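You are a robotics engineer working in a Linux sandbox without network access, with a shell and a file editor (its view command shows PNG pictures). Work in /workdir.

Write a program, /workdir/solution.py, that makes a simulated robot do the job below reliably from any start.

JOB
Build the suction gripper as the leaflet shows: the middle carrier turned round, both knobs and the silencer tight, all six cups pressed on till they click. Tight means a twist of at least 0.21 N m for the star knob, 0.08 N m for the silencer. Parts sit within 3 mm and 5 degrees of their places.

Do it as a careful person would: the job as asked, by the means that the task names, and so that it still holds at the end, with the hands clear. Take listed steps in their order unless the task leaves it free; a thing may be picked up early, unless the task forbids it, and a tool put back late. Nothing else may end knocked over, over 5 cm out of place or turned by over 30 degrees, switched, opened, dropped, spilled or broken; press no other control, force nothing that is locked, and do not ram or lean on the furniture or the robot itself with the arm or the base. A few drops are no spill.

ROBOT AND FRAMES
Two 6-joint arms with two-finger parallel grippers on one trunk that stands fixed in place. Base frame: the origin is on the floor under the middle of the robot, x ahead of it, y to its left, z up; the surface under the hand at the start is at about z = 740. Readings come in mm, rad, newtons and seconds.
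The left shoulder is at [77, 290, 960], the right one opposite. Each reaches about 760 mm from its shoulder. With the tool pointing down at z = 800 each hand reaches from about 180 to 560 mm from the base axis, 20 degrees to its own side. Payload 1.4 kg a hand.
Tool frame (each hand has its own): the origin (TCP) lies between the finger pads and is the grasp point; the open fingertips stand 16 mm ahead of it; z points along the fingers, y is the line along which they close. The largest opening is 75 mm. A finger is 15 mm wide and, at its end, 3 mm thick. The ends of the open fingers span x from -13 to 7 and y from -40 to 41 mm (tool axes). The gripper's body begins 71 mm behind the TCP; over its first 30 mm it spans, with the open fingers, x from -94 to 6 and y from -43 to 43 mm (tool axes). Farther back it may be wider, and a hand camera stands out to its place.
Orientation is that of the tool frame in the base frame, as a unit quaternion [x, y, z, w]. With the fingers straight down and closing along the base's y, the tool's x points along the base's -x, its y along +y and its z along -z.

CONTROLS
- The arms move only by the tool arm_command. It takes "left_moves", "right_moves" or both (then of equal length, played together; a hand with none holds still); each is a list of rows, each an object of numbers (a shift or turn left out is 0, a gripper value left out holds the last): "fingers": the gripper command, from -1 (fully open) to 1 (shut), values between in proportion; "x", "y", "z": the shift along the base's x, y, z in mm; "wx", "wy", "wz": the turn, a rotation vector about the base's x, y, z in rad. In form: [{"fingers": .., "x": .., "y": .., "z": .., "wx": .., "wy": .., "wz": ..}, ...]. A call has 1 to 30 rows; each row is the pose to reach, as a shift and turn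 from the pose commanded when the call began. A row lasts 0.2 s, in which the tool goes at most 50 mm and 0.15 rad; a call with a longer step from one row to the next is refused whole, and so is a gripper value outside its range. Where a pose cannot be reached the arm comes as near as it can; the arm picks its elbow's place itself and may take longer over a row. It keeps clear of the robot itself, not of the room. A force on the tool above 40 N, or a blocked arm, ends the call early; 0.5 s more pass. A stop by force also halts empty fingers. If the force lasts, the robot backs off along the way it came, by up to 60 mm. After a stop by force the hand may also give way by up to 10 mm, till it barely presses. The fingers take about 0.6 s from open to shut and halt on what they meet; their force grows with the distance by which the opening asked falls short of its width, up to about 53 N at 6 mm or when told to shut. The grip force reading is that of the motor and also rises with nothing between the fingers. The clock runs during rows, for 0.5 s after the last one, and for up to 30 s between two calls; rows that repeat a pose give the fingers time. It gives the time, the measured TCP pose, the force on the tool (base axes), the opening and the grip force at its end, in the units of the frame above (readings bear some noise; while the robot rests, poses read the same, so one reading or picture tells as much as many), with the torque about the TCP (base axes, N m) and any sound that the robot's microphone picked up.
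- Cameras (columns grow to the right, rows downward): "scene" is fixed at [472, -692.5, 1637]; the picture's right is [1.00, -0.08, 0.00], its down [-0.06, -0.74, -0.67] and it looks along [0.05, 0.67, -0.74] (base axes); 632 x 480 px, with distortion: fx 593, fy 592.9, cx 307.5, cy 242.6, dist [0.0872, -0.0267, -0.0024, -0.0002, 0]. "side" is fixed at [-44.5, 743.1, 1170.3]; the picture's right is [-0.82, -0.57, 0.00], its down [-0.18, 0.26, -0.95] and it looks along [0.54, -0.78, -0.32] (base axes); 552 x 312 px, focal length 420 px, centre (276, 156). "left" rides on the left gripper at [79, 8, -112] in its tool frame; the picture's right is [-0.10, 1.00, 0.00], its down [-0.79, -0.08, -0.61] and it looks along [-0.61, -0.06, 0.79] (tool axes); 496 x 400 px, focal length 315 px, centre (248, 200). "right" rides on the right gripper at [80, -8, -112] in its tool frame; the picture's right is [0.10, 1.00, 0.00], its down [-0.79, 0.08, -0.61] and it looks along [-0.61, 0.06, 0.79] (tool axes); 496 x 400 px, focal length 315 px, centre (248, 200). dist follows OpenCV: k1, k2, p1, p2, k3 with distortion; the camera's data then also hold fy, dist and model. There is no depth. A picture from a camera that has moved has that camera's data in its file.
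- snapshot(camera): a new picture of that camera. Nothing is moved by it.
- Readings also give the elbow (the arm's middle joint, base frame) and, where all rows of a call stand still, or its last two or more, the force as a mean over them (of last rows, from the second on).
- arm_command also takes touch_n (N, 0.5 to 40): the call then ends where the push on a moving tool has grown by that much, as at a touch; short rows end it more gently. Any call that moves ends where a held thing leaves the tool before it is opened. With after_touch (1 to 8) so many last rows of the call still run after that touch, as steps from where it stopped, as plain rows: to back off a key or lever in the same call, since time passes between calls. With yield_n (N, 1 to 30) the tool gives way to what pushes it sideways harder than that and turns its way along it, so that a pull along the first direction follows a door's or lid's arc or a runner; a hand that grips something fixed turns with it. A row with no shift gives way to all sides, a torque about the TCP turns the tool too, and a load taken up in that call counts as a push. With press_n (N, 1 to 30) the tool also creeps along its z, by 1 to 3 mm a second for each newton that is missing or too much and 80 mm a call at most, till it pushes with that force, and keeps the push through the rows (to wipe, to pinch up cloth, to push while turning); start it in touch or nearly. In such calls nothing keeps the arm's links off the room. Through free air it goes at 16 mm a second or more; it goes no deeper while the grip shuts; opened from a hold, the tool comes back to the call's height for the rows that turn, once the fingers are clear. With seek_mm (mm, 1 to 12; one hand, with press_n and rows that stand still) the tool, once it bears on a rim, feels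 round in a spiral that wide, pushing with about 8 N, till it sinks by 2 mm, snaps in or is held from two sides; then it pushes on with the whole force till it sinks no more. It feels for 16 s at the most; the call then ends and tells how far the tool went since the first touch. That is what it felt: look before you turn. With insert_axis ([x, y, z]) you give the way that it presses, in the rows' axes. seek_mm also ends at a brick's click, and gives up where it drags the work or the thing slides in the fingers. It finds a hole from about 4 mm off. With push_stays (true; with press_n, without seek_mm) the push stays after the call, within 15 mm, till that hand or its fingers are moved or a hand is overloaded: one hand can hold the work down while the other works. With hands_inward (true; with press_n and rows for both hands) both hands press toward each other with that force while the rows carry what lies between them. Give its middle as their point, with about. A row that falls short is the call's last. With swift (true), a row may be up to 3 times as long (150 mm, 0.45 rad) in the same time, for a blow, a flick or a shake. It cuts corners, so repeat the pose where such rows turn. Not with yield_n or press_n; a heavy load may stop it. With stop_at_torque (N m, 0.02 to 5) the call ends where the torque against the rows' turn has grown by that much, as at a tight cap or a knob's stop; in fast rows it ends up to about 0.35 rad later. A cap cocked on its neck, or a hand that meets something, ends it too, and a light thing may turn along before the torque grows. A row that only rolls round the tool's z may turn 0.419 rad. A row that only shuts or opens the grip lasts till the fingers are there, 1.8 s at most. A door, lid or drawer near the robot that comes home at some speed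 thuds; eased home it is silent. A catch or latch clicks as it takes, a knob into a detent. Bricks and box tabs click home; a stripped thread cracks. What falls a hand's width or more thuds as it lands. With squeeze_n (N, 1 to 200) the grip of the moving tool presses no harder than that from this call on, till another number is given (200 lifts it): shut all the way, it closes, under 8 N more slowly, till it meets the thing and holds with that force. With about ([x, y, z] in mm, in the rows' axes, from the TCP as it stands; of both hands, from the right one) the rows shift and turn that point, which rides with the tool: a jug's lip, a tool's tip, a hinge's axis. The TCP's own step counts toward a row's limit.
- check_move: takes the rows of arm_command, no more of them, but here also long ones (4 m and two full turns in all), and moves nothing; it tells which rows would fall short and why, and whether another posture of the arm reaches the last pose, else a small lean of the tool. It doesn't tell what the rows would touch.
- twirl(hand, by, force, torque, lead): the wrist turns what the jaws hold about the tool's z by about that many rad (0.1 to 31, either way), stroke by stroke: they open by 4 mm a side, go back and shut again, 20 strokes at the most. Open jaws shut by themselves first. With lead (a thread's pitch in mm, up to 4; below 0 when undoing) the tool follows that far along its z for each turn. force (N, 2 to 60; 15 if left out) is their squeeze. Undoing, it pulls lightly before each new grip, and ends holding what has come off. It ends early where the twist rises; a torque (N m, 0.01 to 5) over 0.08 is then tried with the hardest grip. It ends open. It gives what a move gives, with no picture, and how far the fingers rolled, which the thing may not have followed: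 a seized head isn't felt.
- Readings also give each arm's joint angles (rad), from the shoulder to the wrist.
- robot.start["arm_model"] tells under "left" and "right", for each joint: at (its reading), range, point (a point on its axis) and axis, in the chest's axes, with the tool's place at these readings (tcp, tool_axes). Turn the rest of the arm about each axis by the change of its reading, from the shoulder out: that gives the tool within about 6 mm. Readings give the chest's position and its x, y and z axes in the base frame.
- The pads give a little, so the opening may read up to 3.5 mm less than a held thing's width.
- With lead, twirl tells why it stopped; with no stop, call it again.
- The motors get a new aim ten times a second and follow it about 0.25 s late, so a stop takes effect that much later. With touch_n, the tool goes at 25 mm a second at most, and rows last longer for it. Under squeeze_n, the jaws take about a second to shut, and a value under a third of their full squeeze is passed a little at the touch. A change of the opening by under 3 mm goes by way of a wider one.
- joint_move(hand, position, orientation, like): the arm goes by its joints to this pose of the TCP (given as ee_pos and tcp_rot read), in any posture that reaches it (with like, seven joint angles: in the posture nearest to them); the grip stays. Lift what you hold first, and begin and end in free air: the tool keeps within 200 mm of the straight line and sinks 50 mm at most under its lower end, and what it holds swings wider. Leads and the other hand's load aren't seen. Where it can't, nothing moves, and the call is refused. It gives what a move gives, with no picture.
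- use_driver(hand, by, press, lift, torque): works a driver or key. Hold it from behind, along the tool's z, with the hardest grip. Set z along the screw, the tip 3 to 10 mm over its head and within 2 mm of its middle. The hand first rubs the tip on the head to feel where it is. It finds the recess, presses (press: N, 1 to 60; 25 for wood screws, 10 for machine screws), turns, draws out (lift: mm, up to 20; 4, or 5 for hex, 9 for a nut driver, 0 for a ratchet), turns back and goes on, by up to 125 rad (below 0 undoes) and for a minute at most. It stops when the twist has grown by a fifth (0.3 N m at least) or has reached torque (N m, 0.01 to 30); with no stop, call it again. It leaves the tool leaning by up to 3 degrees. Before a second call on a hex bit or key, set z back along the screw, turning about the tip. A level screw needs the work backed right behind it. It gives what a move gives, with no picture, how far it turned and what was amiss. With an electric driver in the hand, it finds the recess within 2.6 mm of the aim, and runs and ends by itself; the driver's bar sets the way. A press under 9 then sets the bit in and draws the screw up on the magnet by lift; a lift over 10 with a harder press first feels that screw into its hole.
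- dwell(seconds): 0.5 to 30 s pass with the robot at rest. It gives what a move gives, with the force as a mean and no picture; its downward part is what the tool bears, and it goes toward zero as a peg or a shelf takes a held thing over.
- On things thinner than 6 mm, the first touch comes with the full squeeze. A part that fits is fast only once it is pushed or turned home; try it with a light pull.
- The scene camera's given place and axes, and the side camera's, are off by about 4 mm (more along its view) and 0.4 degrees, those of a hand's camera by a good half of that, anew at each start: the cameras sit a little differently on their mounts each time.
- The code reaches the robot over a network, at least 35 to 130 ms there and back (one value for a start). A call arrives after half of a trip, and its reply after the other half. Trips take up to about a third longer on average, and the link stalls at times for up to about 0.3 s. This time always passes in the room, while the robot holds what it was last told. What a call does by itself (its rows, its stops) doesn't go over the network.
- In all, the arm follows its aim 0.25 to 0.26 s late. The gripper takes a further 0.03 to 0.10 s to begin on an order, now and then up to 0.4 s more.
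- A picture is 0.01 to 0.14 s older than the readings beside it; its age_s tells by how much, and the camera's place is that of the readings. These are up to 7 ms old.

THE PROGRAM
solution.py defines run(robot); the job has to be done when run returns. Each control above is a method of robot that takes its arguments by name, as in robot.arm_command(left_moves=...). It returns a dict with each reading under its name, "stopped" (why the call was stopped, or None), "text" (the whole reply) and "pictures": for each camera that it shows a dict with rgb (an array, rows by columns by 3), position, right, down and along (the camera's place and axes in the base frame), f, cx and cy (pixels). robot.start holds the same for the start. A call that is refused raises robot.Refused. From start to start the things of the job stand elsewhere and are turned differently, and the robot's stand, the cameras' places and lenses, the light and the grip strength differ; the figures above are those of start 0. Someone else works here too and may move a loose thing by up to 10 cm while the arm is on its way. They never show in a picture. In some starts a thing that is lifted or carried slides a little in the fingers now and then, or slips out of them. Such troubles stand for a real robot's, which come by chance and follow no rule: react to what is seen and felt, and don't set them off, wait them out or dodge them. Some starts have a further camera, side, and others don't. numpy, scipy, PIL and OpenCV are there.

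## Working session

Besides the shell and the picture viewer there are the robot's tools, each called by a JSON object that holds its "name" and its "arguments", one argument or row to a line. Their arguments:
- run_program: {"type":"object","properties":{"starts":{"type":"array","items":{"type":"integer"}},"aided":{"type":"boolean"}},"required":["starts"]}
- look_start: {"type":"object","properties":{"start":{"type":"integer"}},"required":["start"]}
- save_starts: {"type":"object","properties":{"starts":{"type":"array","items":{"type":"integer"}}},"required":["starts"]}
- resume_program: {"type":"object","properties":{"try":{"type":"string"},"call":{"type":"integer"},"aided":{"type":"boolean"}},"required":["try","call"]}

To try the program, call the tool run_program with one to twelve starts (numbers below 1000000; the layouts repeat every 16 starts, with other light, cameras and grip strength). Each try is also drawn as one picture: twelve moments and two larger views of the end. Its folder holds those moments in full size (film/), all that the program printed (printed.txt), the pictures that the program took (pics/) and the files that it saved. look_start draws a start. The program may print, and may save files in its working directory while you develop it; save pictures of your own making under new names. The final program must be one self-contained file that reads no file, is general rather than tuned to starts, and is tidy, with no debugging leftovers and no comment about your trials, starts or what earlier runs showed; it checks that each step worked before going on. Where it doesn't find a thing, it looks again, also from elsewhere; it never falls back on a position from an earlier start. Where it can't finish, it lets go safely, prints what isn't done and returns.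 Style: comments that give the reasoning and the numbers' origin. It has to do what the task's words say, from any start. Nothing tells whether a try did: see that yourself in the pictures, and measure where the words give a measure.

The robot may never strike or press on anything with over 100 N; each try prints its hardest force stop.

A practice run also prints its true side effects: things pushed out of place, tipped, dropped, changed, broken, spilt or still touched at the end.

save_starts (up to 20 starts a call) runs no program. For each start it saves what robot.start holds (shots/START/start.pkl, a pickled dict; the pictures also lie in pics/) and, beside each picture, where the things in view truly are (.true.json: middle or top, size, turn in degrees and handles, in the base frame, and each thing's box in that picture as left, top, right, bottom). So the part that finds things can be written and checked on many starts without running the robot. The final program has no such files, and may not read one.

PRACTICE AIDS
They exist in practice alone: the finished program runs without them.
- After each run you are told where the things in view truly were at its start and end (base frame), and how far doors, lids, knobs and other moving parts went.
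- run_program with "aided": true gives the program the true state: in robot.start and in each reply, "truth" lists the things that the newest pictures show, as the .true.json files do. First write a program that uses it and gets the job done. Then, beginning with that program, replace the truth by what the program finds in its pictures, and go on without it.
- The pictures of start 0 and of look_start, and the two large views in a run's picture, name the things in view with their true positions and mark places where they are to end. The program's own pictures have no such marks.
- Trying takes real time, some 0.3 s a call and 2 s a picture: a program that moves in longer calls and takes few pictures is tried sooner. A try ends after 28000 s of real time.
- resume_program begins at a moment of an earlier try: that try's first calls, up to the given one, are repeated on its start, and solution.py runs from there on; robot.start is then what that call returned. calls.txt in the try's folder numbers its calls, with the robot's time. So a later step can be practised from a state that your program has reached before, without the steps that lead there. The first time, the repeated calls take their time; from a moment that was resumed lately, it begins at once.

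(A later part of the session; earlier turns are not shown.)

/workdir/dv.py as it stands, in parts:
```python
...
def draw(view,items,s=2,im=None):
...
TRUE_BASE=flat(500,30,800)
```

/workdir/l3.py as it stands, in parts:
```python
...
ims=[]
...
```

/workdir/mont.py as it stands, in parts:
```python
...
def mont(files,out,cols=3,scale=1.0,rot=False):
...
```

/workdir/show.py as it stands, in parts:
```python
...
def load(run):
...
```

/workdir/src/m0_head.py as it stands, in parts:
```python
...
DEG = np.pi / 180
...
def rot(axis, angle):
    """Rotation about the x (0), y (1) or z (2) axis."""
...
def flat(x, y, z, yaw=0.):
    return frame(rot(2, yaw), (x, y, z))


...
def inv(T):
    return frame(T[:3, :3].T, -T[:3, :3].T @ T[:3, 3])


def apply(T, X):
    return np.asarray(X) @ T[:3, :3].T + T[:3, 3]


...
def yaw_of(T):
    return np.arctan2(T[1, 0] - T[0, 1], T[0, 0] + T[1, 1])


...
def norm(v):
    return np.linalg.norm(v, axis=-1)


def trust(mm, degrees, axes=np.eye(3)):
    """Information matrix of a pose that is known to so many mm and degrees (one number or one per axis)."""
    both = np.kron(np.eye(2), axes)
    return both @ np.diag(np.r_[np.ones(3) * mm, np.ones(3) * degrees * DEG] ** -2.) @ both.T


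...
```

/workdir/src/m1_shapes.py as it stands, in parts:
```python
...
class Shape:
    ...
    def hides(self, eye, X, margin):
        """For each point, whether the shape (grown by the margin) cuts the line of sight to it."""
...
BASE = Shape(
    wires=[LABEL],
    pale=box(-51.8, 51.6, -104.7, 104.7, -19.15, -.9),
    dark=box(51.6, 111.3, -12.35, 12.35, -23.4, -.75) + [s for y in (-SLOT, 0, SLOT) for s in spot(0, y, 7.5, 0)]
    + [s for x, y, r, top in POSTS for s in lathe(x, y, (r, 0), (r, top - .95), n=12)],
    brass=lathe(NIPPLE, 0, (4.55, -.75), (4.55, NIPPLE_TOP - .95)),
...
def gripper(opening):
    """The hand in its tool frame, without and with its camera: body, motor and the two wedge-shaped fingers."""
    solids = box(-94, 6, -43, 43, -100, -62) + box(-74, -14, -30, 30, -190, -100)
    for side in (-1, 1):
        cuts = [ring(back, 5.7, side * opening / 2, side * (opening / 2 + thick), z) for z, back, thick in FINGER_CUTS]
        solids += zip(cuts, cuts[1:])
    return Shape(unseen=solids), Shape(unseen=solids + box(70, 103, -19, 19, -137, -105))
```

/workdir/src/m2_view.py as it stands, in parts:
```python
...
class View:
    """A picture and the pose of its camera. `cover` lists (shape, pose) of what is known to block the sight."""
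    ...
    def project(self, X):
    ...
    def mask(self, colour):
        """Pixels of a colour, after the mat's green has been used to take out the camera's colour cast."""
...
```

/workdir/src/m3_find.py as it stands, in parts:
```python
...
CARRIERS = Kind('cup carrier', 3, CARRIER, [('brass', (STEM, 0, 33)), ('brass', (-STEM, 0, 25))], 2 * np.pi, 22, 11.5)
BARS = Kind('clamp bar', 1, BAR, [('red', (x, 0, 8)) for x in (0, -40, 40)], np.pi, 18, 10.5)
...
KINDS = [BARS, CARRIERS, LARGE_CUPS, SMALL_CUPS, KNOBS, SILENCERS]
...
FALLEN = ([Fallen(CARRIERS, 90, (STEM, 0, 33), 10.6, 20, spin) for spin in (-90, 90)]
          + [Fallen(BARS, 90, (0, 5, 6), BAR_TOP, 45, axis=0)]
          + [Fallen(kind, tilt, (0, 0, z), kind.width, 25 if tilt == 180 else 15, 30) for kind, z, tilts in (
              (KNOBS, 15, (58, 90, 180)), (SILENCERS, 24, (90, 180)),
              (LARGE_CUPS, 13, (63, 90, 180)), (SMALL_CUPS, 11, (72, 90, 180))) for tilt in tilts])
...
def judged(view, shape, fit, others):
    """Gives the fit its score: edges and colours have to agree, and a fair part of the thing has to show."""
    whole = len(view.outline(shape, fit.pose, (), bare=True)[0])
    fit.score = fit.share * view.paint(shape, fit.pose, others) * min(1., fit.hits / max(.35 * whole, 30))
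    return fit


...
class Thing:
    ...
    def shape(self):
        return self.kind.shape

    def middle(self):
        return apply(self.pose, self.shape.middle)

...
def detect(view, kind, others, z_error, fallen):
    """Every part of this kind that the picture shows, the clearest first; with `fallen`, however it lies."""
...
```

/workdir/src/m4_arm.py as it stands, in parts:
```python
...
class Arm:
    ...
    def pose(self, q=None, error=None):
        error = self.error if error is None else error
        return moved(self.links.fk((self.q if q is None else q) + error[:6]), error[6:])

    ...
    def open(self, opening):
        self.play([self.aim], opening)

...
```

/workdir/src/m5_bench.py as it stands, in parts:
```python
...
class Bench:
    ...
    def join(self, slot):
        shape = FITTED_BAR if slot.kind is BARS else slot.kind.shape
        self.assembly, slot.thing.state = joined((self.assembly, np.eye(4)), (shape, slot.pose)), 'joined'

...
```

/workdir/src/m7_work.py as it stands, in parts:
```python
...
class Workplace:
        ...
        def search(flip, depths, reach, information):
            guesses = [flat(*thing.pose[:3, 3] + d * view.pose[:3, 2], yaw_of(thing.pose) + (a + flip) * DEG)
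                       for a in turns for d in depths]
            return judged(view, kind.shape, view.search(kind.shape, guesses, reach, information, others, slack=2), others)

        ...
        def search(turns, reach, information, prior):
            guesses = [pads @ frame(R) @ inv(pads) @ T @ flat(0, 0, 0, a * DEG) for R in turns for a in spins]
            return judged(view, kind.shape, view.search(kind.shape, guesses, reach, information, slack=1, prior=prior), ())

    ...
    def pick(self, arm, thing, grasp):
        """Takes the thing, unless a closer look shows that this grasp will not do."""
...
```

```bash
cd /workdir && export OMP_NUM_THREADS=1 && cat > w3.py <<'E'
"""w3.py kind-substring [step] : detect on the saved recovery pictures against the truth"""
from show import *
import collections
D=pickle.load(open('w2.pkl','rb'));D=[(i,o) for i,o in enumerate(D) if sys.argv[1] in o['kind']][::int(sys.argv[2]) if len(sys.argv)>2 else 1]
def mk(o):
    p=dict(o['p']);p['rgb']=cv2.imdecode(p['rgb'],1)
    return View(p,o['pose'],[(globals()[s] if isinstance(s,str) else gripper(s)[0],T) for s,T in o['cover']])
def tilt_of(k): return 0 if k is k.upright else round(np.arccos(np.clip(k.inner[2,2],-1,1))/DEG)
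if __name__=='__main__':
  C=collections.Counter();t0=time.time()
  for i,o in D:
    v=mk(o);kind=[k for k in KINDS if k.name==o['kind']][0];others=[(BASE,TRUE_BASE)]
    found=detect(v,kind,others,.01 if o['cam']=='scene' else 5. if o['tag']=='inspect' else 1.5,True);used=[];msg=[]
    for t in o['truth']:
        c=np.array(t['centre']);uv=v.project(c)
        m=min(found,key=lambda f:norm(f.middle()-c),default=None)
        eye=v.pose[:3,3];vis=(uv>35).all() and (uv<v.size-35).all() and not any(s.hides(apply(inv(T),eye),apply(inv(T),c[None]),6.)[0] for s,T in v.cover+others)
        if m and norm(m.middle()-c)<22:
            used.append(m);ok=abs(tilt_of(m.kind)-t['tilt'])<12 or kind is BARS and t['tilt']==180
            C['ok' if ok else 'way']+=1
            if not ok: msg.append('way %d for %d %s sc %.2f'%(tilt_of(m.kind),t['tilt'],c,m.score))
        elif vis: C['miss']+=1;msg.append('miss %s tilt %d uv %s'%(c,t['tilt'],uv))
    for f in found:
        if f not in used: C['false']+=1;msg.append('false %s %d sc %.2f'%(f.middle(),tilt_of(f.kind),f.score))
    if msg: print(i,o['run'][9:],o['call'],o['tag'][:4],o['cam'][:1],'; '.join(msg),flush=True)
  print(sys.argv[1],dict(C),'%.1f s/pic'%((time.time()-t0)/len(D)))
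E
(ulimit -v 1900000; timeout 550 python3 w3.py carrier 3 > w3a.txt 2>&1 &  timeout 550 python3 w3.py knob 1 > w3b.txt 2>&1; wait); cat w3a.txt w3b.txt
```

```text
49 104 67 insp l miss [499. 185. 766.] tilt 0 uv [257.5 117.4]
52 104 85 insp l miss [499. 185. 766.] tilt 0 uv [203.4 218.7]
55 104 96 insp l miss [384. 337. 766.] tilt 0 uv [253.1 123.5]; false [427.6 175.1 761.8] 0 sc 0.45
58 104 114 insp l miss [384. 337. 766.] tilt 0 uv [258.4 108.1]
96 107 74 insp l miss [474. 307. 751.] tilt 90 uv [252.8 113.4]
99 107 85 insp l miss [474. 307. 751.] tilt 90 uv [257.1 118.5]
227 11 455 insp l miss [428. 206. 766.] tilt 0 uv [243.8 121.9]
233 11 491 insp l miss [428. 206. 766.] tilt 0 uv [243.2 109.1]
295 21 86 insp l false [ 767.  -494.5  771.3] 0 sc 0.40
298 21 99 insp l miss [480. 202. 766.] tilt 0 uv [245.3 128. ]
353 21 479 insp l false [ 749.8 -518.   768.3] 0 sc 0.44
carrier {'ok': 93, 'miss': 9, 'false': 3} 8.4 s/pic
10 102 127 surv s way 0 for 180 [701. -81. 751.] sc 0.56; false [589.3  29.1 755.3] 90 sc 0.40
11 102 129 insp r miss [701. -81. 751.] tilt 180 uv [279.2 220. ]
14 102 160 surv s false [589.3  29.1 755.3] 90 sc 0.40
16 102 164 insp r way 180 for 90 [ 348. -240.  755.] sc 0.41
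19 102 187 insp r way 58 for 0 [ 532. -179.  751.] sc 0.50
20 102 206 insp l way 90 for 55 [294. -76. 754.] sc 0.50
21 102 214 surv s way 90 for 55 [294. -76. 754.] sc 0.81; false [589.3  29.  755.3] 90 sc 0.40; false [441.6 249.1 755.3] 90 sc 0.40
24 102 233 insp r way 180 for 0 [ 532. -179.  751.] sc 0.67
63 104 177 insp r way 180 for 0 [ 529. -176.  751.] sc 0.66
64 104 194 insp r miss [639.   0. 751.] tilt 180 uv [409.  195.5]; false [695.2  46.5 745.9] 180 sc 0.41
108 107 172 surv s way 180 for 55 [549. -99. 754.] sc 0.53; false [478.6 182.4 755.3] 90 sc 0.41
110 107 176 insp r false [680.7 121.8 755.9] 58 sc 0.41
184 11 180 surv s miss [ 561. -131.  751.] tilt 0 uv [262.9 344.6]
241 112 128 surv s false [409.4 506.1 755.3] 90 sc 0.44; false [406.6 218.5 755.3] 90 sc 0.44; false [412.7 341.2 755.3] 90 sc 0.40
245 112 186 insp r way 180 for 0 [362. -86. 751.] sc 0.69
246 112 208 insp r way 90 for 0 [ 574. -104.  751.] sc 0.42; false [ 532.4 -105.3  758.3] 90 sc 0.47; false [383.1 237.7 742.7] 0 sc 0.41
247 112 228 surv s false [403.5 512.5 755.3] 90 sc 0.61; false [406.7 218.5 755.3] 90 sc 0.44
303 21 166 surv s miss [ 588. -100.  755.] tilt 90 uv [216.3 324.3]
knob {'way': 10, 'ok': 57, 'false': 14, 'miss': 4} 8.0 s/pic
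```

```bash
cd /workdir && export OMP_NUM_THREADS=1 && cat > w4.py <<'E'
"""w4.py idx ... : crops round each true thing, raw and with the detections"""
import sys;A=sys.argv[1:];sys.argv=['','x']
from w3 import *
D=pickle.load(open('w2.pkl','rb'));ims=[]
for a in A:
    i,_,k=a.partition(':');o=D[int(i)];v=mk(o);kind=[k for k in KINDS if k.name==o['kind']][0];others=[(BASE,TRUE_BASE)]
    found=detect(v,kind,others,.01 if o['cam']=='scene' else 5. if o['tag']=='inspect' else 1.5,True)
    cs=[np.array(t['centre']) for t in o['truth']]
    c=cs[int(k)] if k else min(cs,key=lambda c:norm(v.project(c)-[250,130]));uv=v.project(c);r=int(max(kind.shape.half)*2*v.f[0]/norm(c-v.pose[:3,3]))
    s=150/r
    for items in([],[(f.shape,f.pose,[]) for f in found]):
        im=draw(v,items,s);im=cv2.copyMakeBorder(im,300,300,300,300,0);u,w=(uv*s+300).astype(int);im=im[max(0,w-150):w+150,max(0,u-150):u+150].copy()
        m=min(found,key=lambda f:norm(f.middle()-c),default=None)
        cv2.putText(im,a+(' %d %.2f'%(tilt_of(m.kind),m.score) if m and items else ''),(3,16),0,.6,(0,255,255),2);ims.append(cv2.resize(im,(300,300)))
mont(ims,'v/a.png',6)
E
(ulimit -v 3000000; timeout 300 python3 w4.py 11 16 19 20 24 63 64 245 246)
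```

```text
(no output)
```

View /workdir/v/a.png

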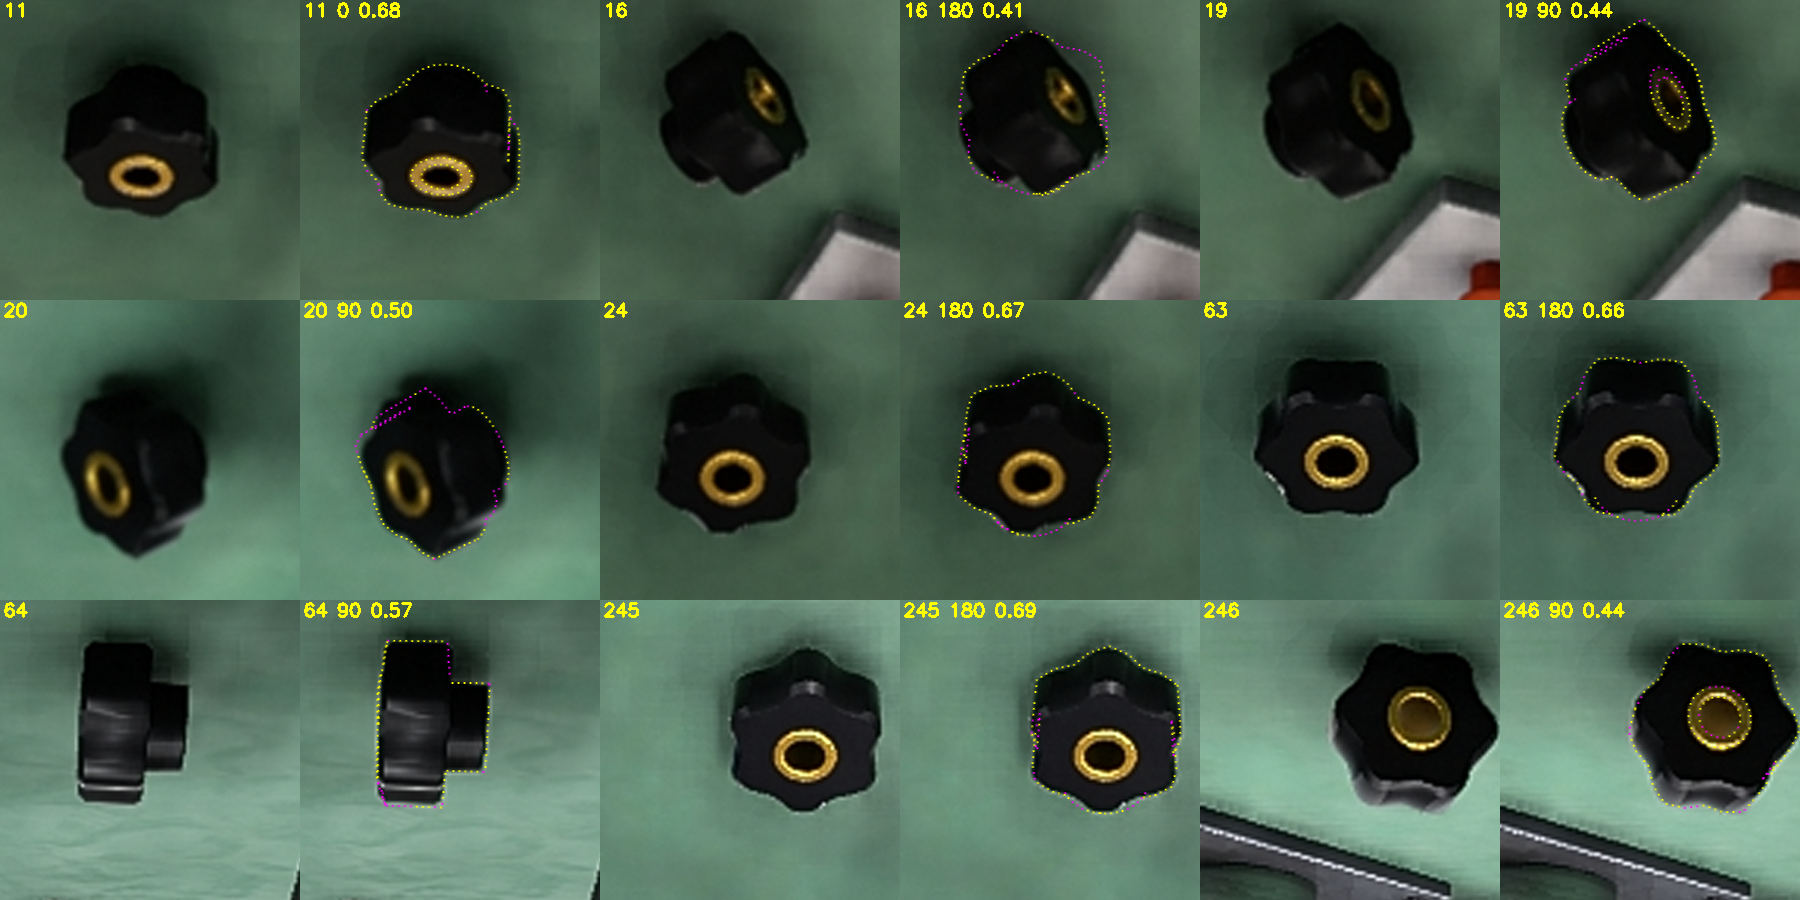

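```bash
cd /workdir && export OMP_NUM_THREADS=1 && (ulimit -v 1900000; timeout 560 python3 w3.py large 1 > w3a.txt 2>&1 &  (timeout 400 python3 w3.py small 2; timeout 150 python3 w3.py silencer;  timeout 100 python3 w3.py bar) > w3b.txt 2>&1; wait); cut -c1-170 w3a.txt w3b.txt
```

```text
72 104 321 surv s way 180 for 0 [432. -93. 762.] sc 0.71; way 63 for 0 [ 411. -133.  762.] sc 0.70
73 104 323 insp r miss [432. -93. 762.] tilt 0 uv [290.4 167.3]
75 104 327 insp r false [ 433.9 -115.9  746.1] 63 sc 0.54
114 107 261 surv s way 180 for 0 [408. -90. 762.] sc 0.64; way 63 for 0 [ 396. -179.  762.] sc 0.78
115 107 263 insp r false [424.1 -72.2 750.2] 63 sc 0.46
190 11 271 surv s miss [ 390. -103.  764.] tilt 90 uv [206.3 268.6]
191 11 273 surv r miss [ 390. -103.  764.] tilt 90 uv [359.6  67. ]; miss [ 402. -134.  762.] tilt 0 uv [319.   65.1]
195 11 281 insp r false [ 425.2 -174.2  744.5] 180 sc 0.45
198 11 292 insp r miss [ 390. -103.  764.] tilt 90 uv [296.3 123.2]; miss [ 402. -134.  762.] tilt 0 uv [244.7 113.3]
199 11 299 insp r miss [ 390. -103.  764.] tilt 90 uv [347.4 146.6]; miss [ 402. -134.  762.] tilt 0 uv [299.3 142. ]
202 11 310 insp r false [ 421.3 -193.7  751.9] 63 sc 0.54
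204 11 320 insp l way 90 for 0 [ 402. -134.  762.] sc 0.50
205 11 327 insp r miss [ 390. -103.  764.] tilt 90 uv [303.1 168.7]; miss [ 402. -134.  762.] tilt 0 uv [273.  152.2]; miss [ 397. -179.  762.] tilt 0 uv [249.  116.7]
254 112 323 surv s way 63 for 180 [ 493. -197.  752.] sc 0.67; way 63 for 0 [ 441. -221.  762.] sc 0.66; way 63 for 0 [ 439. -266.  762.] sc 0.54
255 112 325 insp r miss [ 493. -197.  752.] tilt 180 uv [250.6 167.9]
256 112 327 insp r false [ 452.4 -208.8  762.4] 180 sc 0.44
257 112 329 insp r miss [ 493. -197.  752.] tilt 180 uv [227.2 122. ]
258 112 336 insp r miss [ 493. -197.  752.] tilt 180 uv [250.  183.6]
260 112 340 insp r miss [ 493. -197.  752.] tilt 180 uv [231.  115.8]
263 112 358 insp r miss [ 493. -197.  752.] tilt 180 uv [207.4 159.9]; false [ 445.5 -244.6  744.9] 180 sc 0.42
264 112 360 insp r miss [ 493. -197.  752.] tilt 180 uv [256.7 172.6]; false [ 443.4 -197.1  748.7] 63 sc 0.44
311 21 290 surv s way 63 for 90 [ 485. -120.  764.] sc 0.53
312 21 292 insp r false [ 512.8 -181.2  742.8] 180 sc 0.45
317 21 307 insp r false [ 518.8 -158.   748.1] 180 sc 0.42; false [ 500.2 -206.7  746.8] 180 sc 0.42
318 21 314 insp r miss [ 485. -120.  764.] tilt 90 uv [341.6 139.6]; false [506.4 -89.6 743.9] 90 sc 0.44
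319 21 316 insp r miss [ 485. -120.  764.] tilt 90 uv [305.6 111.2]; false [505.7 -89.6 744.8] 63 sc 0.43
323 21 329 insp r miss [ 501. -154.  762.] tilt 0 uv [182.  102.2]
324 21 336 insp r miss [ 501. -154.  762.] tilt 0 uv [255.3 152.7]
326 21 347 insp l miss [ 485. -120.  764.] tilt 90 uv [364.7  60.7]; miss [ 501. -154.  762.] tilt 0 uv [326.8  95.5]
large {'ok': 147, 'way': 9, 'miss': 23, 'false': 12} 2.0 s/pic
34 102 331 insp r way 72 for 0 [ 428. -128.  759.] sc 0.80
77 104 372 surv s way 180 for 0 [389. -71. 759.] sc 0.53; way 180 for 0 [ 368. -111.  759.] sc 0.48
79 104 376 insp l way 72 for 0 [ 368. -111.  759.] sc 0.86; false [398.5 -90.9 757.7] 72 sc 0.54
81 104 386 insp r way 90 for 0 [389. -71. 759.] sc 0.88; false [399.4 -61.1 747.8] 72 sc 0.58
83 104 391 insp l way 90 for 70 [ 348. -136.  759.] sc 0.72; false [ 380.4 -138.9  753.2] 72 sc 0.62; false [405.5 -89.7 753.7] 72 sc 0.61
120 107 327 surv s miss [360. -84. 759.] tilt 0 uv [256.6 254.8]; miss [315. -98. 749.] tilt 180 uv [251.  234.1]; way 180 for 0 [ 349. -173.  759.] sc 0.45
132 107 369 insp l false [ 375.8 -110.1  749.6] 72 sc 0.66
134 107 375 insp l false [ 377.  -102.   753.8] 72 sc 0.63; false [ 365.7 -211.4  750.4] 90 sc 0.40
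136 107 393 insp r way 72 for 0 [ 349. -173.  759.] sc 0.78
138 107 404 insp r way 90 for 0 [360. -84. 759.] sc 1.00
140 107 458 insp r way 72 for 0 [319.  -4. 749.] sc 0.74; false [384.9 -87.7 756.4] 180 sc 0.41
146 107 478 insp r false [334.1   7.3 739.9] 72 sc 0.62
206 11 352 surv s miss [ 380. -146.  759.] tilt 70 uv [186.  282.4]; way 180 for 0 [ 349. -173.  759.] sc 0.52
208 11 356 insp r miss [ 380. -146.  759.] tilt 70 uv [257.  156.7]; false [ 367.6 -162.2  749.8] 72 sc 0.63
210 11 361 insp l false [ 359.9 -197.6  756.2] 72 sc 0.55; false [ 382.1 -104.2  743. ] 90 sc 0.50
212 11 371 insp l miss [ 380. -146.  759.] tilt 70 uv [222.9 171.3]; false [375.  -98.5 756.7] 72 sc 0.57
214 11 381 insp r way 72 for 0 [360. -84. 759.] sc 0.87; way 72 for 0 [ 349. -173.  759.] sc 0.85
218 11 402 insp l false [ 384.6 -107.6  753.2] 90 sc 0.42
329 21 394 surv s miss [ 250. -191.  749.] tilt 72 uv [142.2 167. ]
337 21 411 surv l miss [ 250. -191.  749.] tilt 72 uv [ 36.6 142.6]; way 90 for 0 [ 457. -135.  759.] sc 0.67; way 72 for 0 [ 440. -177.  759.] sc 0.49
small {'ok': 69, 'way': 15, 'false': 14, 'miss': 7} 1.9 s/pic
69 104 261 surv s false [441.9 213.4 751.6] 90 sc 0.49; false [385.9 333.6 751.6] 90 sc 0.48; false [470.  175.3 751.6] 90 sc 0.43
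112 107 234 surv s false [499.7 289.4 751.6] 90 sc 0.47
113 107 236 insp r false [ 746.2 -124.5  750. ] 90 sc 0.44
187 11 209 surv s false [443.9 198.3 751.6] 90 sc 0.42
250 112 257 surv s miss [ 690. -206.  751.] tilt 91 uv [288.1 143.6]
silencer {'ok': 14, 'false': 6, 'miss': 1} 0.8 s/pic
bar {'ok': 12} 1.2 s/pic
```

View /workdir/start0/pics/000_scene.png

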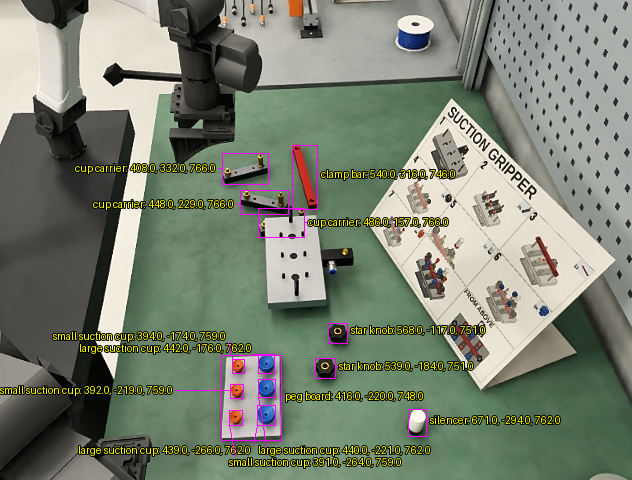

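```bash
cd /workdir && export OMP_NUM_THREADS=1 && cat > w5.py <<'E'
"""multi-view judgement of how a thing lies"""
import sys;A=sys.argv[1:];sys.argv=['','x']
from w3 import *
D=pickle.load(open('w2.pkl','rb'));G=collections.defaultdict(list)
for i,o in enumerate(D):
    if o['tag']!='inspect' or A[0] not in o['kind']: continue
    v=mk(o);eye=v.pose[:3,3]
    for t in o['truth']:
        c=np.array(t['centre']);uv=v.project(c)
        if (uv>45).all() and (uv<v.size-45).all() and norm(c-eye)<290 and not any(s.hides(apply(inv(T),eye),apply(inv(T),c[None]),10.)[0] for s,T in v.cover+[(BASE,TRUE_BASE)]):
            G[o['run'],tuple(c),t['tilt']].append(i)
def likeness(view,shape,T,others):
    eye=view.pose[:3,3];layers=[]
    for s,U in [(shape,T)]+list(others)+view.cover:
        for (lo,hi),colour in zip(s.solids,s.colours):
            X=apply(U,np.vstack([lo,hi]))
            layers.append((norm(X.mean(0)-eye),cv2.convexHull(np.round(view.project(X)*8).astype(np.int32)),colour,s is shape and U is T))
    names=sorted(set(shape.colours)-{'unseen','lines','bevel'})
    im=np.zeros(view.rgb.shape[:2],np.uint8);own=im.copy()
    for _,hull,colour,mine in sorted(layers,key=lambda l:-l[0]):
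        if mine: cv2.fillConvexPoly(own,hull,1,shift=3)
        if mine and colour not in names: continue
        cv2.fillConvexPoly(im,hull,1+names.index(colour) if mine else 99,shift=3)
    near=(cv2.dilate(own,np.ones((13,13),np.uint8))>0)&(im!=99)
    out=[]
    for k,c in enumerate(names):
        a,b=(im==k+1)&near,view.mask(c)&near
        out.append(((a&b).sum()+10)/((a|b).sum()+10))
    return np.array(out)
rng=np.random.default_rng(0);R=[]
for (run,c,tilt),idx in G.items():
    c=np.array(c);pick=[idx[0]]
    for _ in range(2):
        d=lambda i:min(norm((D[i]['pose'][:3,3]-c)/norm(D[i]['pose'][:3,3]-c)-(D[j]['pose'][:3,3]-c)/norm(D[j]['pose'][:3,3]-c)) for j in pick)
        i=max(idx,key=d)
        if d(i)>.15: pick.append(i)
    views=[mk(D[i]) for i in pick];kind=[k for k in KINDS if k.name==D[pick[0]]['kind']][0]
    others=[(BASE,TRUE_BASE)]+[(kind.shape,flat(*t['centre'][:2],t['foot_top_z'][0],t['yaw']*DEG)) for t in D[pick[0]]['truth'] if t['tilt']==0 and norm(t['centre']-c)>1 and kind is not CARRIERS]
    level=[t for t in D[pick[0]]['truth'] if norm(t['centre']-c)<1][0]['foot_top_z'][0];level=750 if level>745 else 740
    at=c+rng.normal(size=3)*[5,5,0];res=[];t0=time.time()
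    def fitted(view,way,guesses,turn,reach,keep):
        return judged(view,way.shape,view.search(way.shape,guesses,reach,trust((15,15,3),(.5,.5,turn)),others,slack=2,keep=keep),others)
    for way in [kind]+[w for w in FALLEN if w.upright is kind]:
        yaws=np.arange(0,way.period-.01,10*DEG) if way.period else [0]
        for view in views:
            pose=fitted(view,way,[flat(*(at-rot(2,y)@way.shape.middle)[:2],level,y) for y in yaws],15,20.,6).pose
            fs=[fitted(v,way,[flat(*pose[:2,3],level,yaw_of(pose))],3,12.,1) for v in views]
            res.append(dict(way=tilt_of(way),score=[f.score for f in fs],share=[f.share for f in fs],like=[likeness(v,way.shape,f.pose,others) for v,f in zip(views,fs)],at=[apply(f.pose,way.shape.middle) for f in fs]))
    R.append(dict(run=run,c=c,tilt=tilt,pick=pick,res=res))
    def best(f):
        d={}
        for r in res: d[r['way']]=max(d.get(r['way'],0),f(r))
        return ' '.join('%d:%.2f'%kv for kv in sorted(d.items(),key=lambda kv:-kv[1]))
    print(run[9:],c,'tilt',tilt,pick,'|',best(lambda r:np.mean(r['score'])),'|',best(lambda r:np.mean([l.prod()**(1/len(l)) for l in r['like']])),'%.0fs'%(time.time()-t0),flush=True)
pickle.dump(R,open('w5_%s.pkl'%A[0],'wb'))
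E
(ulimit -v 1900000; (timeout 280 python3 w5.py large; timeout 280 python3 w5.py knob) > w3a.txt 2>&1 &  (timeout 400 python3 w5.py small; timeout 150 python3 w5.py silencer) > w3b.txt 2>&1; wait); cut -c1-170 w3a.txt w3b.txt
```

```text
102 [ 446. -183.  762.] tilt 0 [29] | 0:0.91 90:0.67 180:0.58 63:0.47 | 0:0.93 63:0.90 90:0.90 180:0.81 2s
102 [471. -91. 762.] tilt 0 [30] | 0:0.84 63:0.73 90:0.52 180:0.51 | 0:0.93 63:0.89 90:0.87 180:0.72 2s
102 [ 449. -138.  762.] tilt 0 [30, 31] | 0:0.88 180:0.63 90:0.63 63:0.53 | 0:0.93 63:0.91 90:0.89 180:0.84 5s
104 [432. -93. 762.] tilt 0 [73, 74] | 0:0.94 63:0.56 180:0.47 90:0.41 | 0:0.94 90:0.83 63:0.83 180:0.75 4s
104 [ 411. -133.  762.] tilt 0 [73, 74] | 0:0.92 180:0.51 90:0.43 63:0.37 | 0:0.92 90:0.80 180:0.76 63:0.73 4s
104 [ 432. -282.  754.] tilt 90 [75] | 90:0.84 63:0.41 180:0.21 0:0.21 | 90:0.95 63:0.81 0:0.77 180:0.65 2s
104 [ 412. -291.  752.] tilt 0 [76] | 0:0.95 63:0.72 90:0.68 180:0.67 | 0:0.96 63:0.89 90:0.89 180:0.86 2s
107 [408. -90. 762.] tilt 0 [115, 117] | 0:0.91 63:0.58 180:0.54 90:0.51 | 0:0.95 63:0.87 90:0.84 180:0.80 4s
107 [ 396. -179.  762.] tilt 0 [115, 116, 119] | 0:0.89 63:0.54 180:0.53 90:0.45 | 0:0.90 63:0.87 90:0.80 180:0.78 8s
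107 [ 474. -112.  752.] tilt 180 [117] | 180:0.90 90:0.67 0:0.38 63:0.35 | 180:0.97 90:0.89 63:0.87 0:0.81 2s
107 [ 354. -287.  752.] tilt 64 [118] | 63:0.95 0:0.57 180:0.51 90:0.50 | 63:0.95 0:0.88 180:0.84 90:0.83 2s
107 [ 330. -293.  752.] tilt 0 [119] | 0:0.71 180:0.50 90:0.49 63:0.35 | 63:0.90 0:0.87 90:0.83 180:0.80 2s
11 [ 390. -103.  764.] tilt 90 [195, 204, 202] | 90:0.80 63:0.33 0:0.29 180:0.26 | 90:0.89 63:0.77 0:0.75 180:0.69 7s
11 [ 402. -134.  762.] tilt 0 [195, 204, 202] | 0:0.79 180:0.46 90:0.43 63:0.43 | 0:0.83 63:0.80 180:0.77 90:0.74 7s
11 [ 397. -179.  762.] tilt 0 [195, 204, 205] | 0:0.86 180:0.50 90:0.38 63:0.34 | 0:0.88 90:0.81 63:0.76 180:0.75 8s
112 [ 493. -197.  752.] tilt 180 [255, 264, 268] | 180:0.58 0:0.37 90:0.27 63:0.26 | 180:0.79 90:0.74 0:0.69 63:0.66 8s
112 [ 441. -221.  762.] tilt 0 [255, 264, 267] | 0:0.88 180:0.60 63:0.46 90:0.37 | 0:0.84 63:0.80 180:0.79 90:0.78 7s
112 [ 439. -266.  762.] tilt 0 [256, 268, 266] | 0:0.91 180:0.53 63:0.47 90:0.43 | 0:0.93 63:0.84 90:0.81 180:0.80 7s
21 [ 501. -154.  762.] tilt 0 [312, 326, 325] | 0:0.79 180:0.45 63:0.34 90:0.32 | 0:0.85 63:0.80 90:0.76 180:0.73 7s
21 [ 484. -195.  762.] tilt 0 [312, 326, 325] | 0:0.83 180:0.51 63:0.46 90:0.32 | 0:0.87 63:0.80 180:0.76 90:0.75 7s
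21 [ 485. -120.  764.] tilt 90 [313, 326, 325] | 90:0.71 63:0.40 0:0.26 180:0.17 | 90:0.84 0:0.77 63:0.75 180:0.54 7s
102 [ 532. -179.  751.] tilt 0 [11, 24, 22] | 0:0.65 180:0.57 90:0.32 58:0.22 | 0:0.67 58:0.40 90:0.17 180:0.17 8s
102 [701. -81. 751.] tilt 180 [12] | 180:0.74 58:0.30 0:0.24 90:0.02 | 0:0.39 180:0.21 58:0.21 90:0.07 2s
102 [ 348. -240.  755.] tilt 90 [13, 16] | 90:0.46 180:0.38 58:0.19 0:0.17 | 90:0.42 58:0.35 180:0.34 0:0.18 5s
102 [294. -76. 754.] tilt 55 [20, 23] | 58:0.49 180:0.32 90:0.28 0:0.14 | 58:0.73 90:0.34 0:0.29 180:0.19 5s
104 [ 529. -176.  751.] tilt 0 [62, 63] | 0:0.64 180:0.58 90:0.56 58:0.39 | 0:0.73 58:0.47 90:0.19 180:0.19 5s
104 [ 455. -241.  755.] tilt 90 [64] | 90:0.72 180:0.29 0:0.18 58:0.11 | 90:0.91 180:0.82 0:0.27 58:0.20 2s
104 [ 501. -253.  751.] tilt 0 [65] | 0:0.56 90:0.49 180:0.39 58:0.23 | 0:0.75 58:0.27 90:0.21 180:0.20 2s
104 [ 558. -214.  751.] tilt 0 [67] | 0:0.50 58:0.43 180:0.34 90:0.34 | 0:0.66 90:0.26 180:0.26 58:0.26 2s
107 [549. -99. 754.] tilt 55 [109] | 58:0.87 90:0.34 180:0.31 0:0.10 | 58:0.91 180:0.87 90:0.87 0:0.19 2s
107 [ 590. -207.  751.] tilt 0 [109] | 0:0.70 90:0.46 180:0.45 58:0.35 | 0:0.73 90:0.20 180:0.20 58:0.20 2s
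107 [ 486. -171.  751.] tilt 0 [111] | 0:0.71 90:0.54 180:0.51 58:0.47 | 0:0.70 90:0.20 58:0.19 180:0.19 2s
11 [ 561. -131.  751.] tilt 0 [185] | 0:0.63 180:0.39 90:0.27 58:0.22 | 0:0.64 58:0.32 90:0.19 180:0.19 2s
11 [ 691. -302.  751.] tilt 0 [186] | 0:0.75 58:0.51 180:0.36 90:0.10 | 0:0.62 58:0.21 180:0.21 90:0.18 2s
112 [ 574. -104.  751.] tilt 0 [242, 243, 248] | 0:0.66 180:0.42 90:0.33 58:0.23 | 0:0.66 90:0.20 180:0.20 58:0.20 9s
112 [ 561. -158.  751.] tilt 180 [243] | 180:0.81 90:0.54 58:0.34 0:0.31 | 0:0.30 180:0.21 90:0.21 58:0.20 2s
112 [382. -73. 755.] tilt 90 [244] | 90:0.76 180:0.46 58:0.31 0:0.19 | 90:0.32 180:0.32 58:0.30 0:0.19 2s
112 [362. -86. 751.] tilt 0 [245] | 180:0.68 0:0.54 58:0.21 90:0.19 | 0:0.84 58:0.31 180:0.19 90:0.15 2s
112 [332. -48. 755.] tilt 90 [246] | 90:0.44 58:0.27 180:0.24 0:0.18 | 90:0.67 58:0.40 180:0.19 0:0.15 2s
112 [330. -33. 751.] tilt 0 [249] | 0:0.67 90:0.54 180:0.50 58:0.48 | 0:0.73 90:0.20 58:0.19 180:0.19 2s
21 [ 588. -100.  755.] tilt 90 [305, 306] | 90:0.70 180:0.36 58:0.21 0:0.16 | 90:0.63 180:0.60 0:0.21 58:0.21 5s
21 [ 610. -157.  751.] tilt 0 [305, 306] | 0:0.62 180:0.45 90:0.41 58:0.23 | 0:0.75 58:0.29 90:0.19 180:0.19 6s
21 [357. -89. 751.] tilt 0 [307] | 0:0.71 180:0.56 90:0.51 58:0.37 | 0:0.77 90:0.21 180:0.20 58:0.20 3s
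102 [405. -89. 759.] tilt 0 [33] | 0:0.88 90:0.84 72:0.70 180:0.44 | 0:0.91 72:0.91 90:0.90 180:0.76 2s
102 [ 428. -128.  759.] tilt 0 [33, 34] | 0:0.85 72:0.73 90:0.62 180:0.52 | 0:0.90 72:0.89 90:0.86 180:0.64 4s
102 [ 397. -179.  759.] tilt 0 [34] | 0:0.93 90:0.90 72:0.68 180:0.49 | 0:0.92 90:0.92 72:0.90 180:0.78 2s
104 [389. -71. 759.] tilt 0 [78, 80, 82] | 0:0.88 90:0.41 72:0.40 180:0.38 | 0:0.91 90:0.79 180:0.78 72:0.76 7s
104 [ 368. -111.  759.] tilt 0 [78, 80, 82] | 0:0.89 72:0.79 180:0.39 90:0.38 | 72:0.86 0:0.86 180:0.74 90:0.69 6s
104 [ 348. -136.  759.] tilt 70 [78, 80, 81] | 72:0.83 180:0.41 90:0.39 0:0.33 | 72:0.87 90:0.77 0:0.75 180:0.72 7s
104 [ 318. -200.  749.] tilt 0 [84] | 0:0.95 180:0.69 72:0.66 90:0.35 | 0:0.95 90:0.87 72:0.80 180:0.77 2s
107 [360. -84. 759.] tilt 0 [129, 154, 140] | 0:0.87 180:0.38 72:0.34 90:0.31 | 0:0.87 180:0.69 72:0.68 90:0.65 7s
107 [315. -98. 749.] tilt 180 [129, 132, 136] | 180:0.93 72:0.39 0:0.38 90:0.38 | 180:0.96 0:0.81 90:0.80 72:0.78 7s
107 [ 349. -173.  759.] tilt 0 [130, 134, 146] | 0:0.86 180:0.39 72:0.35 90:0.34 | 0:0.87 180:0.71 72:0.69 90:0.56 7s
107 [320.  -7. 749.] tilt 70 [139] | 72:0.76 90:0.68 180:0.33 0:0.30 | 90:0.76 72:0.67 0:0.66 180:0.57 2s
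107 [319.  -4. 749.] tilt 0 [140, 154, 146] | 0:0.90 180:0.53 72:0.48 90:0.44 | 0:0.94 90:0.81 72:0.76 180:0.67 8s
11 [ 380. -146.  759.] tilt 70 [208, 218, 215] | 72:0.79 90:0.41 180:0.29 0:0.18 | 72:0.85 90:0.77 0:0.70 180:0.69 8s
11 [ 349. -173.  759.] tilt 0 [208, 218, 219] | 0:0.82 180:0.40 72:0.36 90:0.29 | 0:0.84 180:0.68 72:0.59 90:0.55 7s
11 [360. -84. 759.] tilt 0 [209, 212, 219] | 0:0.86 180:0.48 90:0.40 72:0.36 | 0:0.91 180:0.77 90:0.74 72:0.73 6s
112 [ 379. -187.  760.] tilt 92 [278] | 90:0.88 72:0.70 180:0.56 0:0.41 | 90:0.91 72:0.87 180:0.83 0:0.71 2s
112 [ 393. -219.  759.] tilt 0 [278] | 0:0.89 90:0.81 180:0.52 72:0.52 | 0:0.90 90:0.89 72:0.77 180:0.76 1s
112 [ 391. -264.  759.] tilt 0 [278] | 0:0.94 90:0.86 72:0.69 180:0.50 | 0:0.93 90:0.93 72:0.92 180:0.67 1s
21 [ 457. -135.  759.] tilt 0 [338, 339] | 0:0.88 180:0.49 72:0.49 90:0.31 | 0:0.90 90:0.77 72:0.77 180:0.76 4s
21 [ 440. -177.  759.] tilt 0 [339] | 0:0.96 90:0.80 72:0.72 180:0.46 | 72:0.90 90:0.89 0:0.89 180:0.64 2s
102 [ 621. -215.  762.] tilt 0 [27] | 0:0.93 90:0.40 180:0.25 | 0:0.76 90:0.14 180:0.11 1s
104 [ 617. -274.  751.] tilt 91 [70] | 90:0.84 0:0.08 180:0.04 | 90:0.64 0:0.43 180:0.06 1s
104 [ 491. -286.  762.] tilt 0 [71] | 0:0.92 90:0.47 180:0.29 | 0:0.73 90:0.48 180:0.09 1s
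107 [ 567. -373.  762.] tilt 0 [113] | 0:0.86 90:0.37 180:0.24 | 0:0.85 90:0.40 180:0.10 1s
112 [ 690. -206.  751.] tilt 91 [252] | 90:0.58 0:0.17 180:0.16 | 90:0.57 180:0.38 0:0.36 1s
112 [365. -88. 762.] tilt 0 [253] | 0:0.91 90:0.41 180:0.27 | 0:0.86 90:0.13 180:0.08 1s
21 [ 505. -305.  751.] tilt 91 [309] | 90:0.92 0:0.05 180:0.02 | 90:0.86 0:0.15 180:0.03 1s
21 [ 491. -338.  762.] tilt 0 [310] | 0:0.87 90:0.36 180:0.27 | 0:0.84 90:0.45 180:0.08 1s
```

```bash
cd /workdir && export OMP_NUM_THREADS=1 && (ulimit -v 3000000; timeout 300 python3 w4.py 12:0 12:1 243:0 243:1 244:0 244:1 255:0 255:1 255:2)
```

```text
Traceback (most recent call last):
  File "/workdir/w4.py", line 14, in <module>
    cv2.putText(im,a+(' %d %.2f'%(tilt_of(m.kind),m.score) if m and items else ''),(3,16),0,.6,(0,255,255),2);ims.append(cv2.resize(im,(300,300)))
    ~~~~~~~~~~~^^^^^^^^^^^^^^^^^^^^^^^^^^^^^^^^^^^^^^^^^^^^^^^^^^^^^^^^^^^^^^^^^^^^^^^^^^^^^^^^^^^^^^^^^^^^^^
cv2.error: OpenCV(4.12.0) :-1: error: (-5:Bad argument) in function 'putText'
> Overload resolution failed:
>  - Layout of the output array img is incompatible with cv::Mat
>  - Expected Ptr<cv::UMat> for argument 'img'
```

View /workdir/v/a.png

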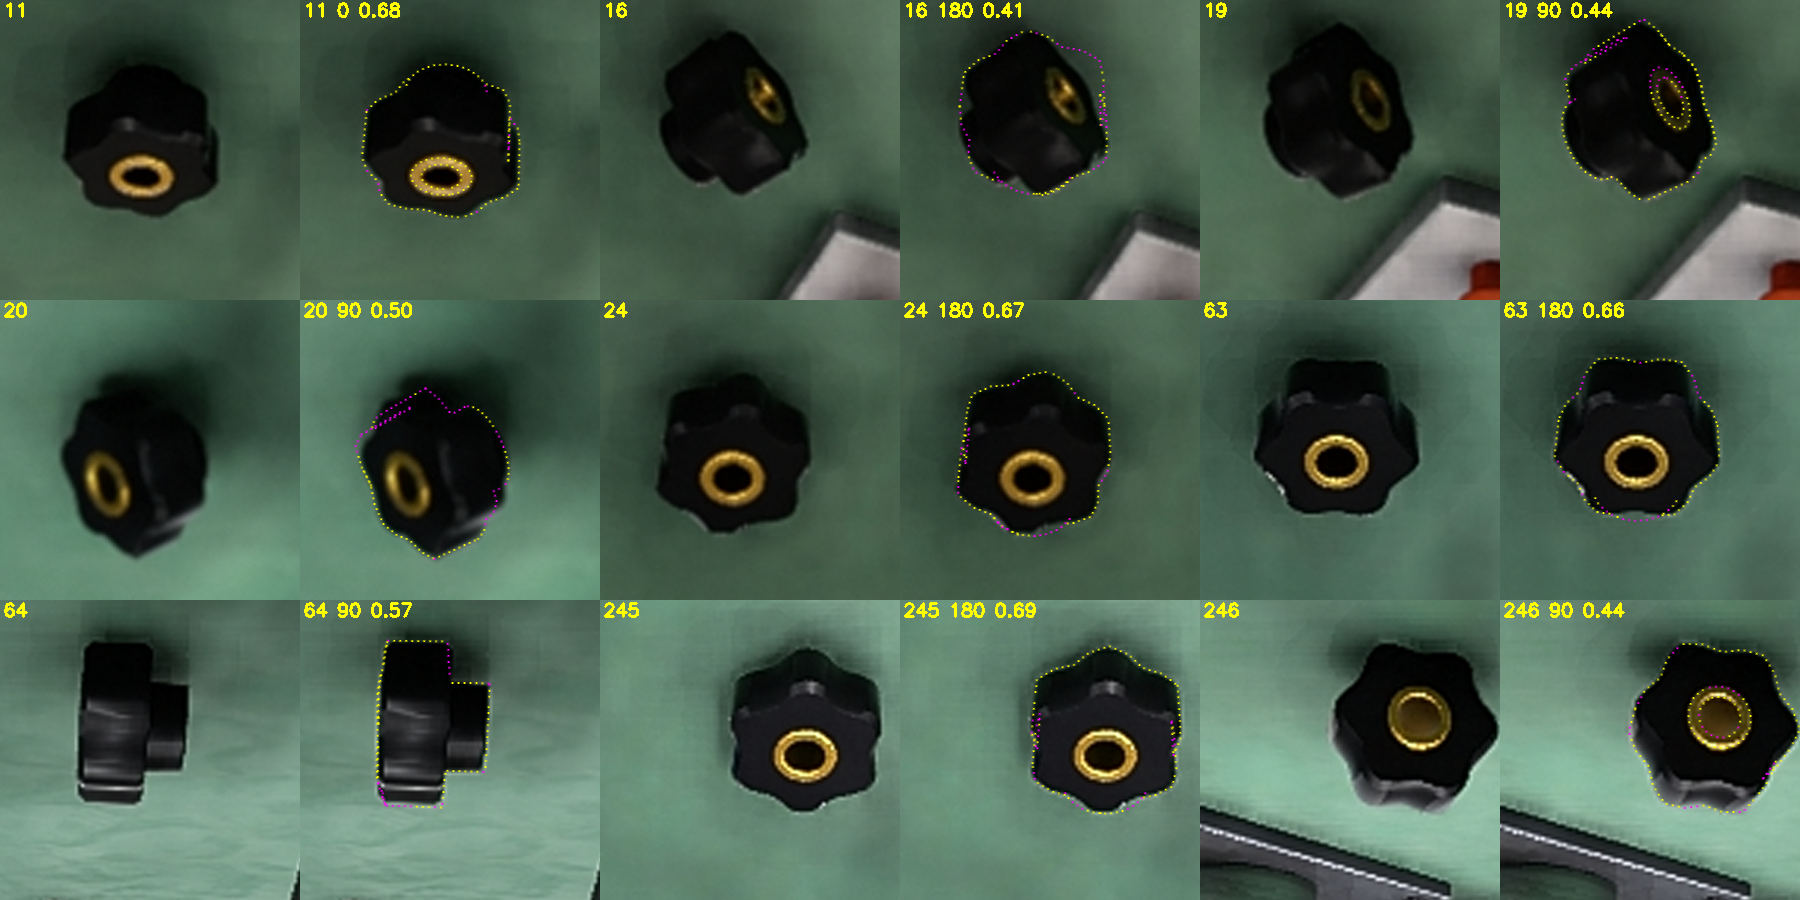

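```bash
cd /workdir && export OMP_NUM_THREADS=1 && sed -i "s/c=cs\[int(k)\] if k else/c=[np.array(t['centre']) for t in o['truth'] if t['tilt']][0] if k else/" w4.py && (ulimit -v 3000000; timeout 300 python3 w4.py 12:f 243:f 244:f 255:f 268:f 129:f) && echo ok
```

```text
ok
```

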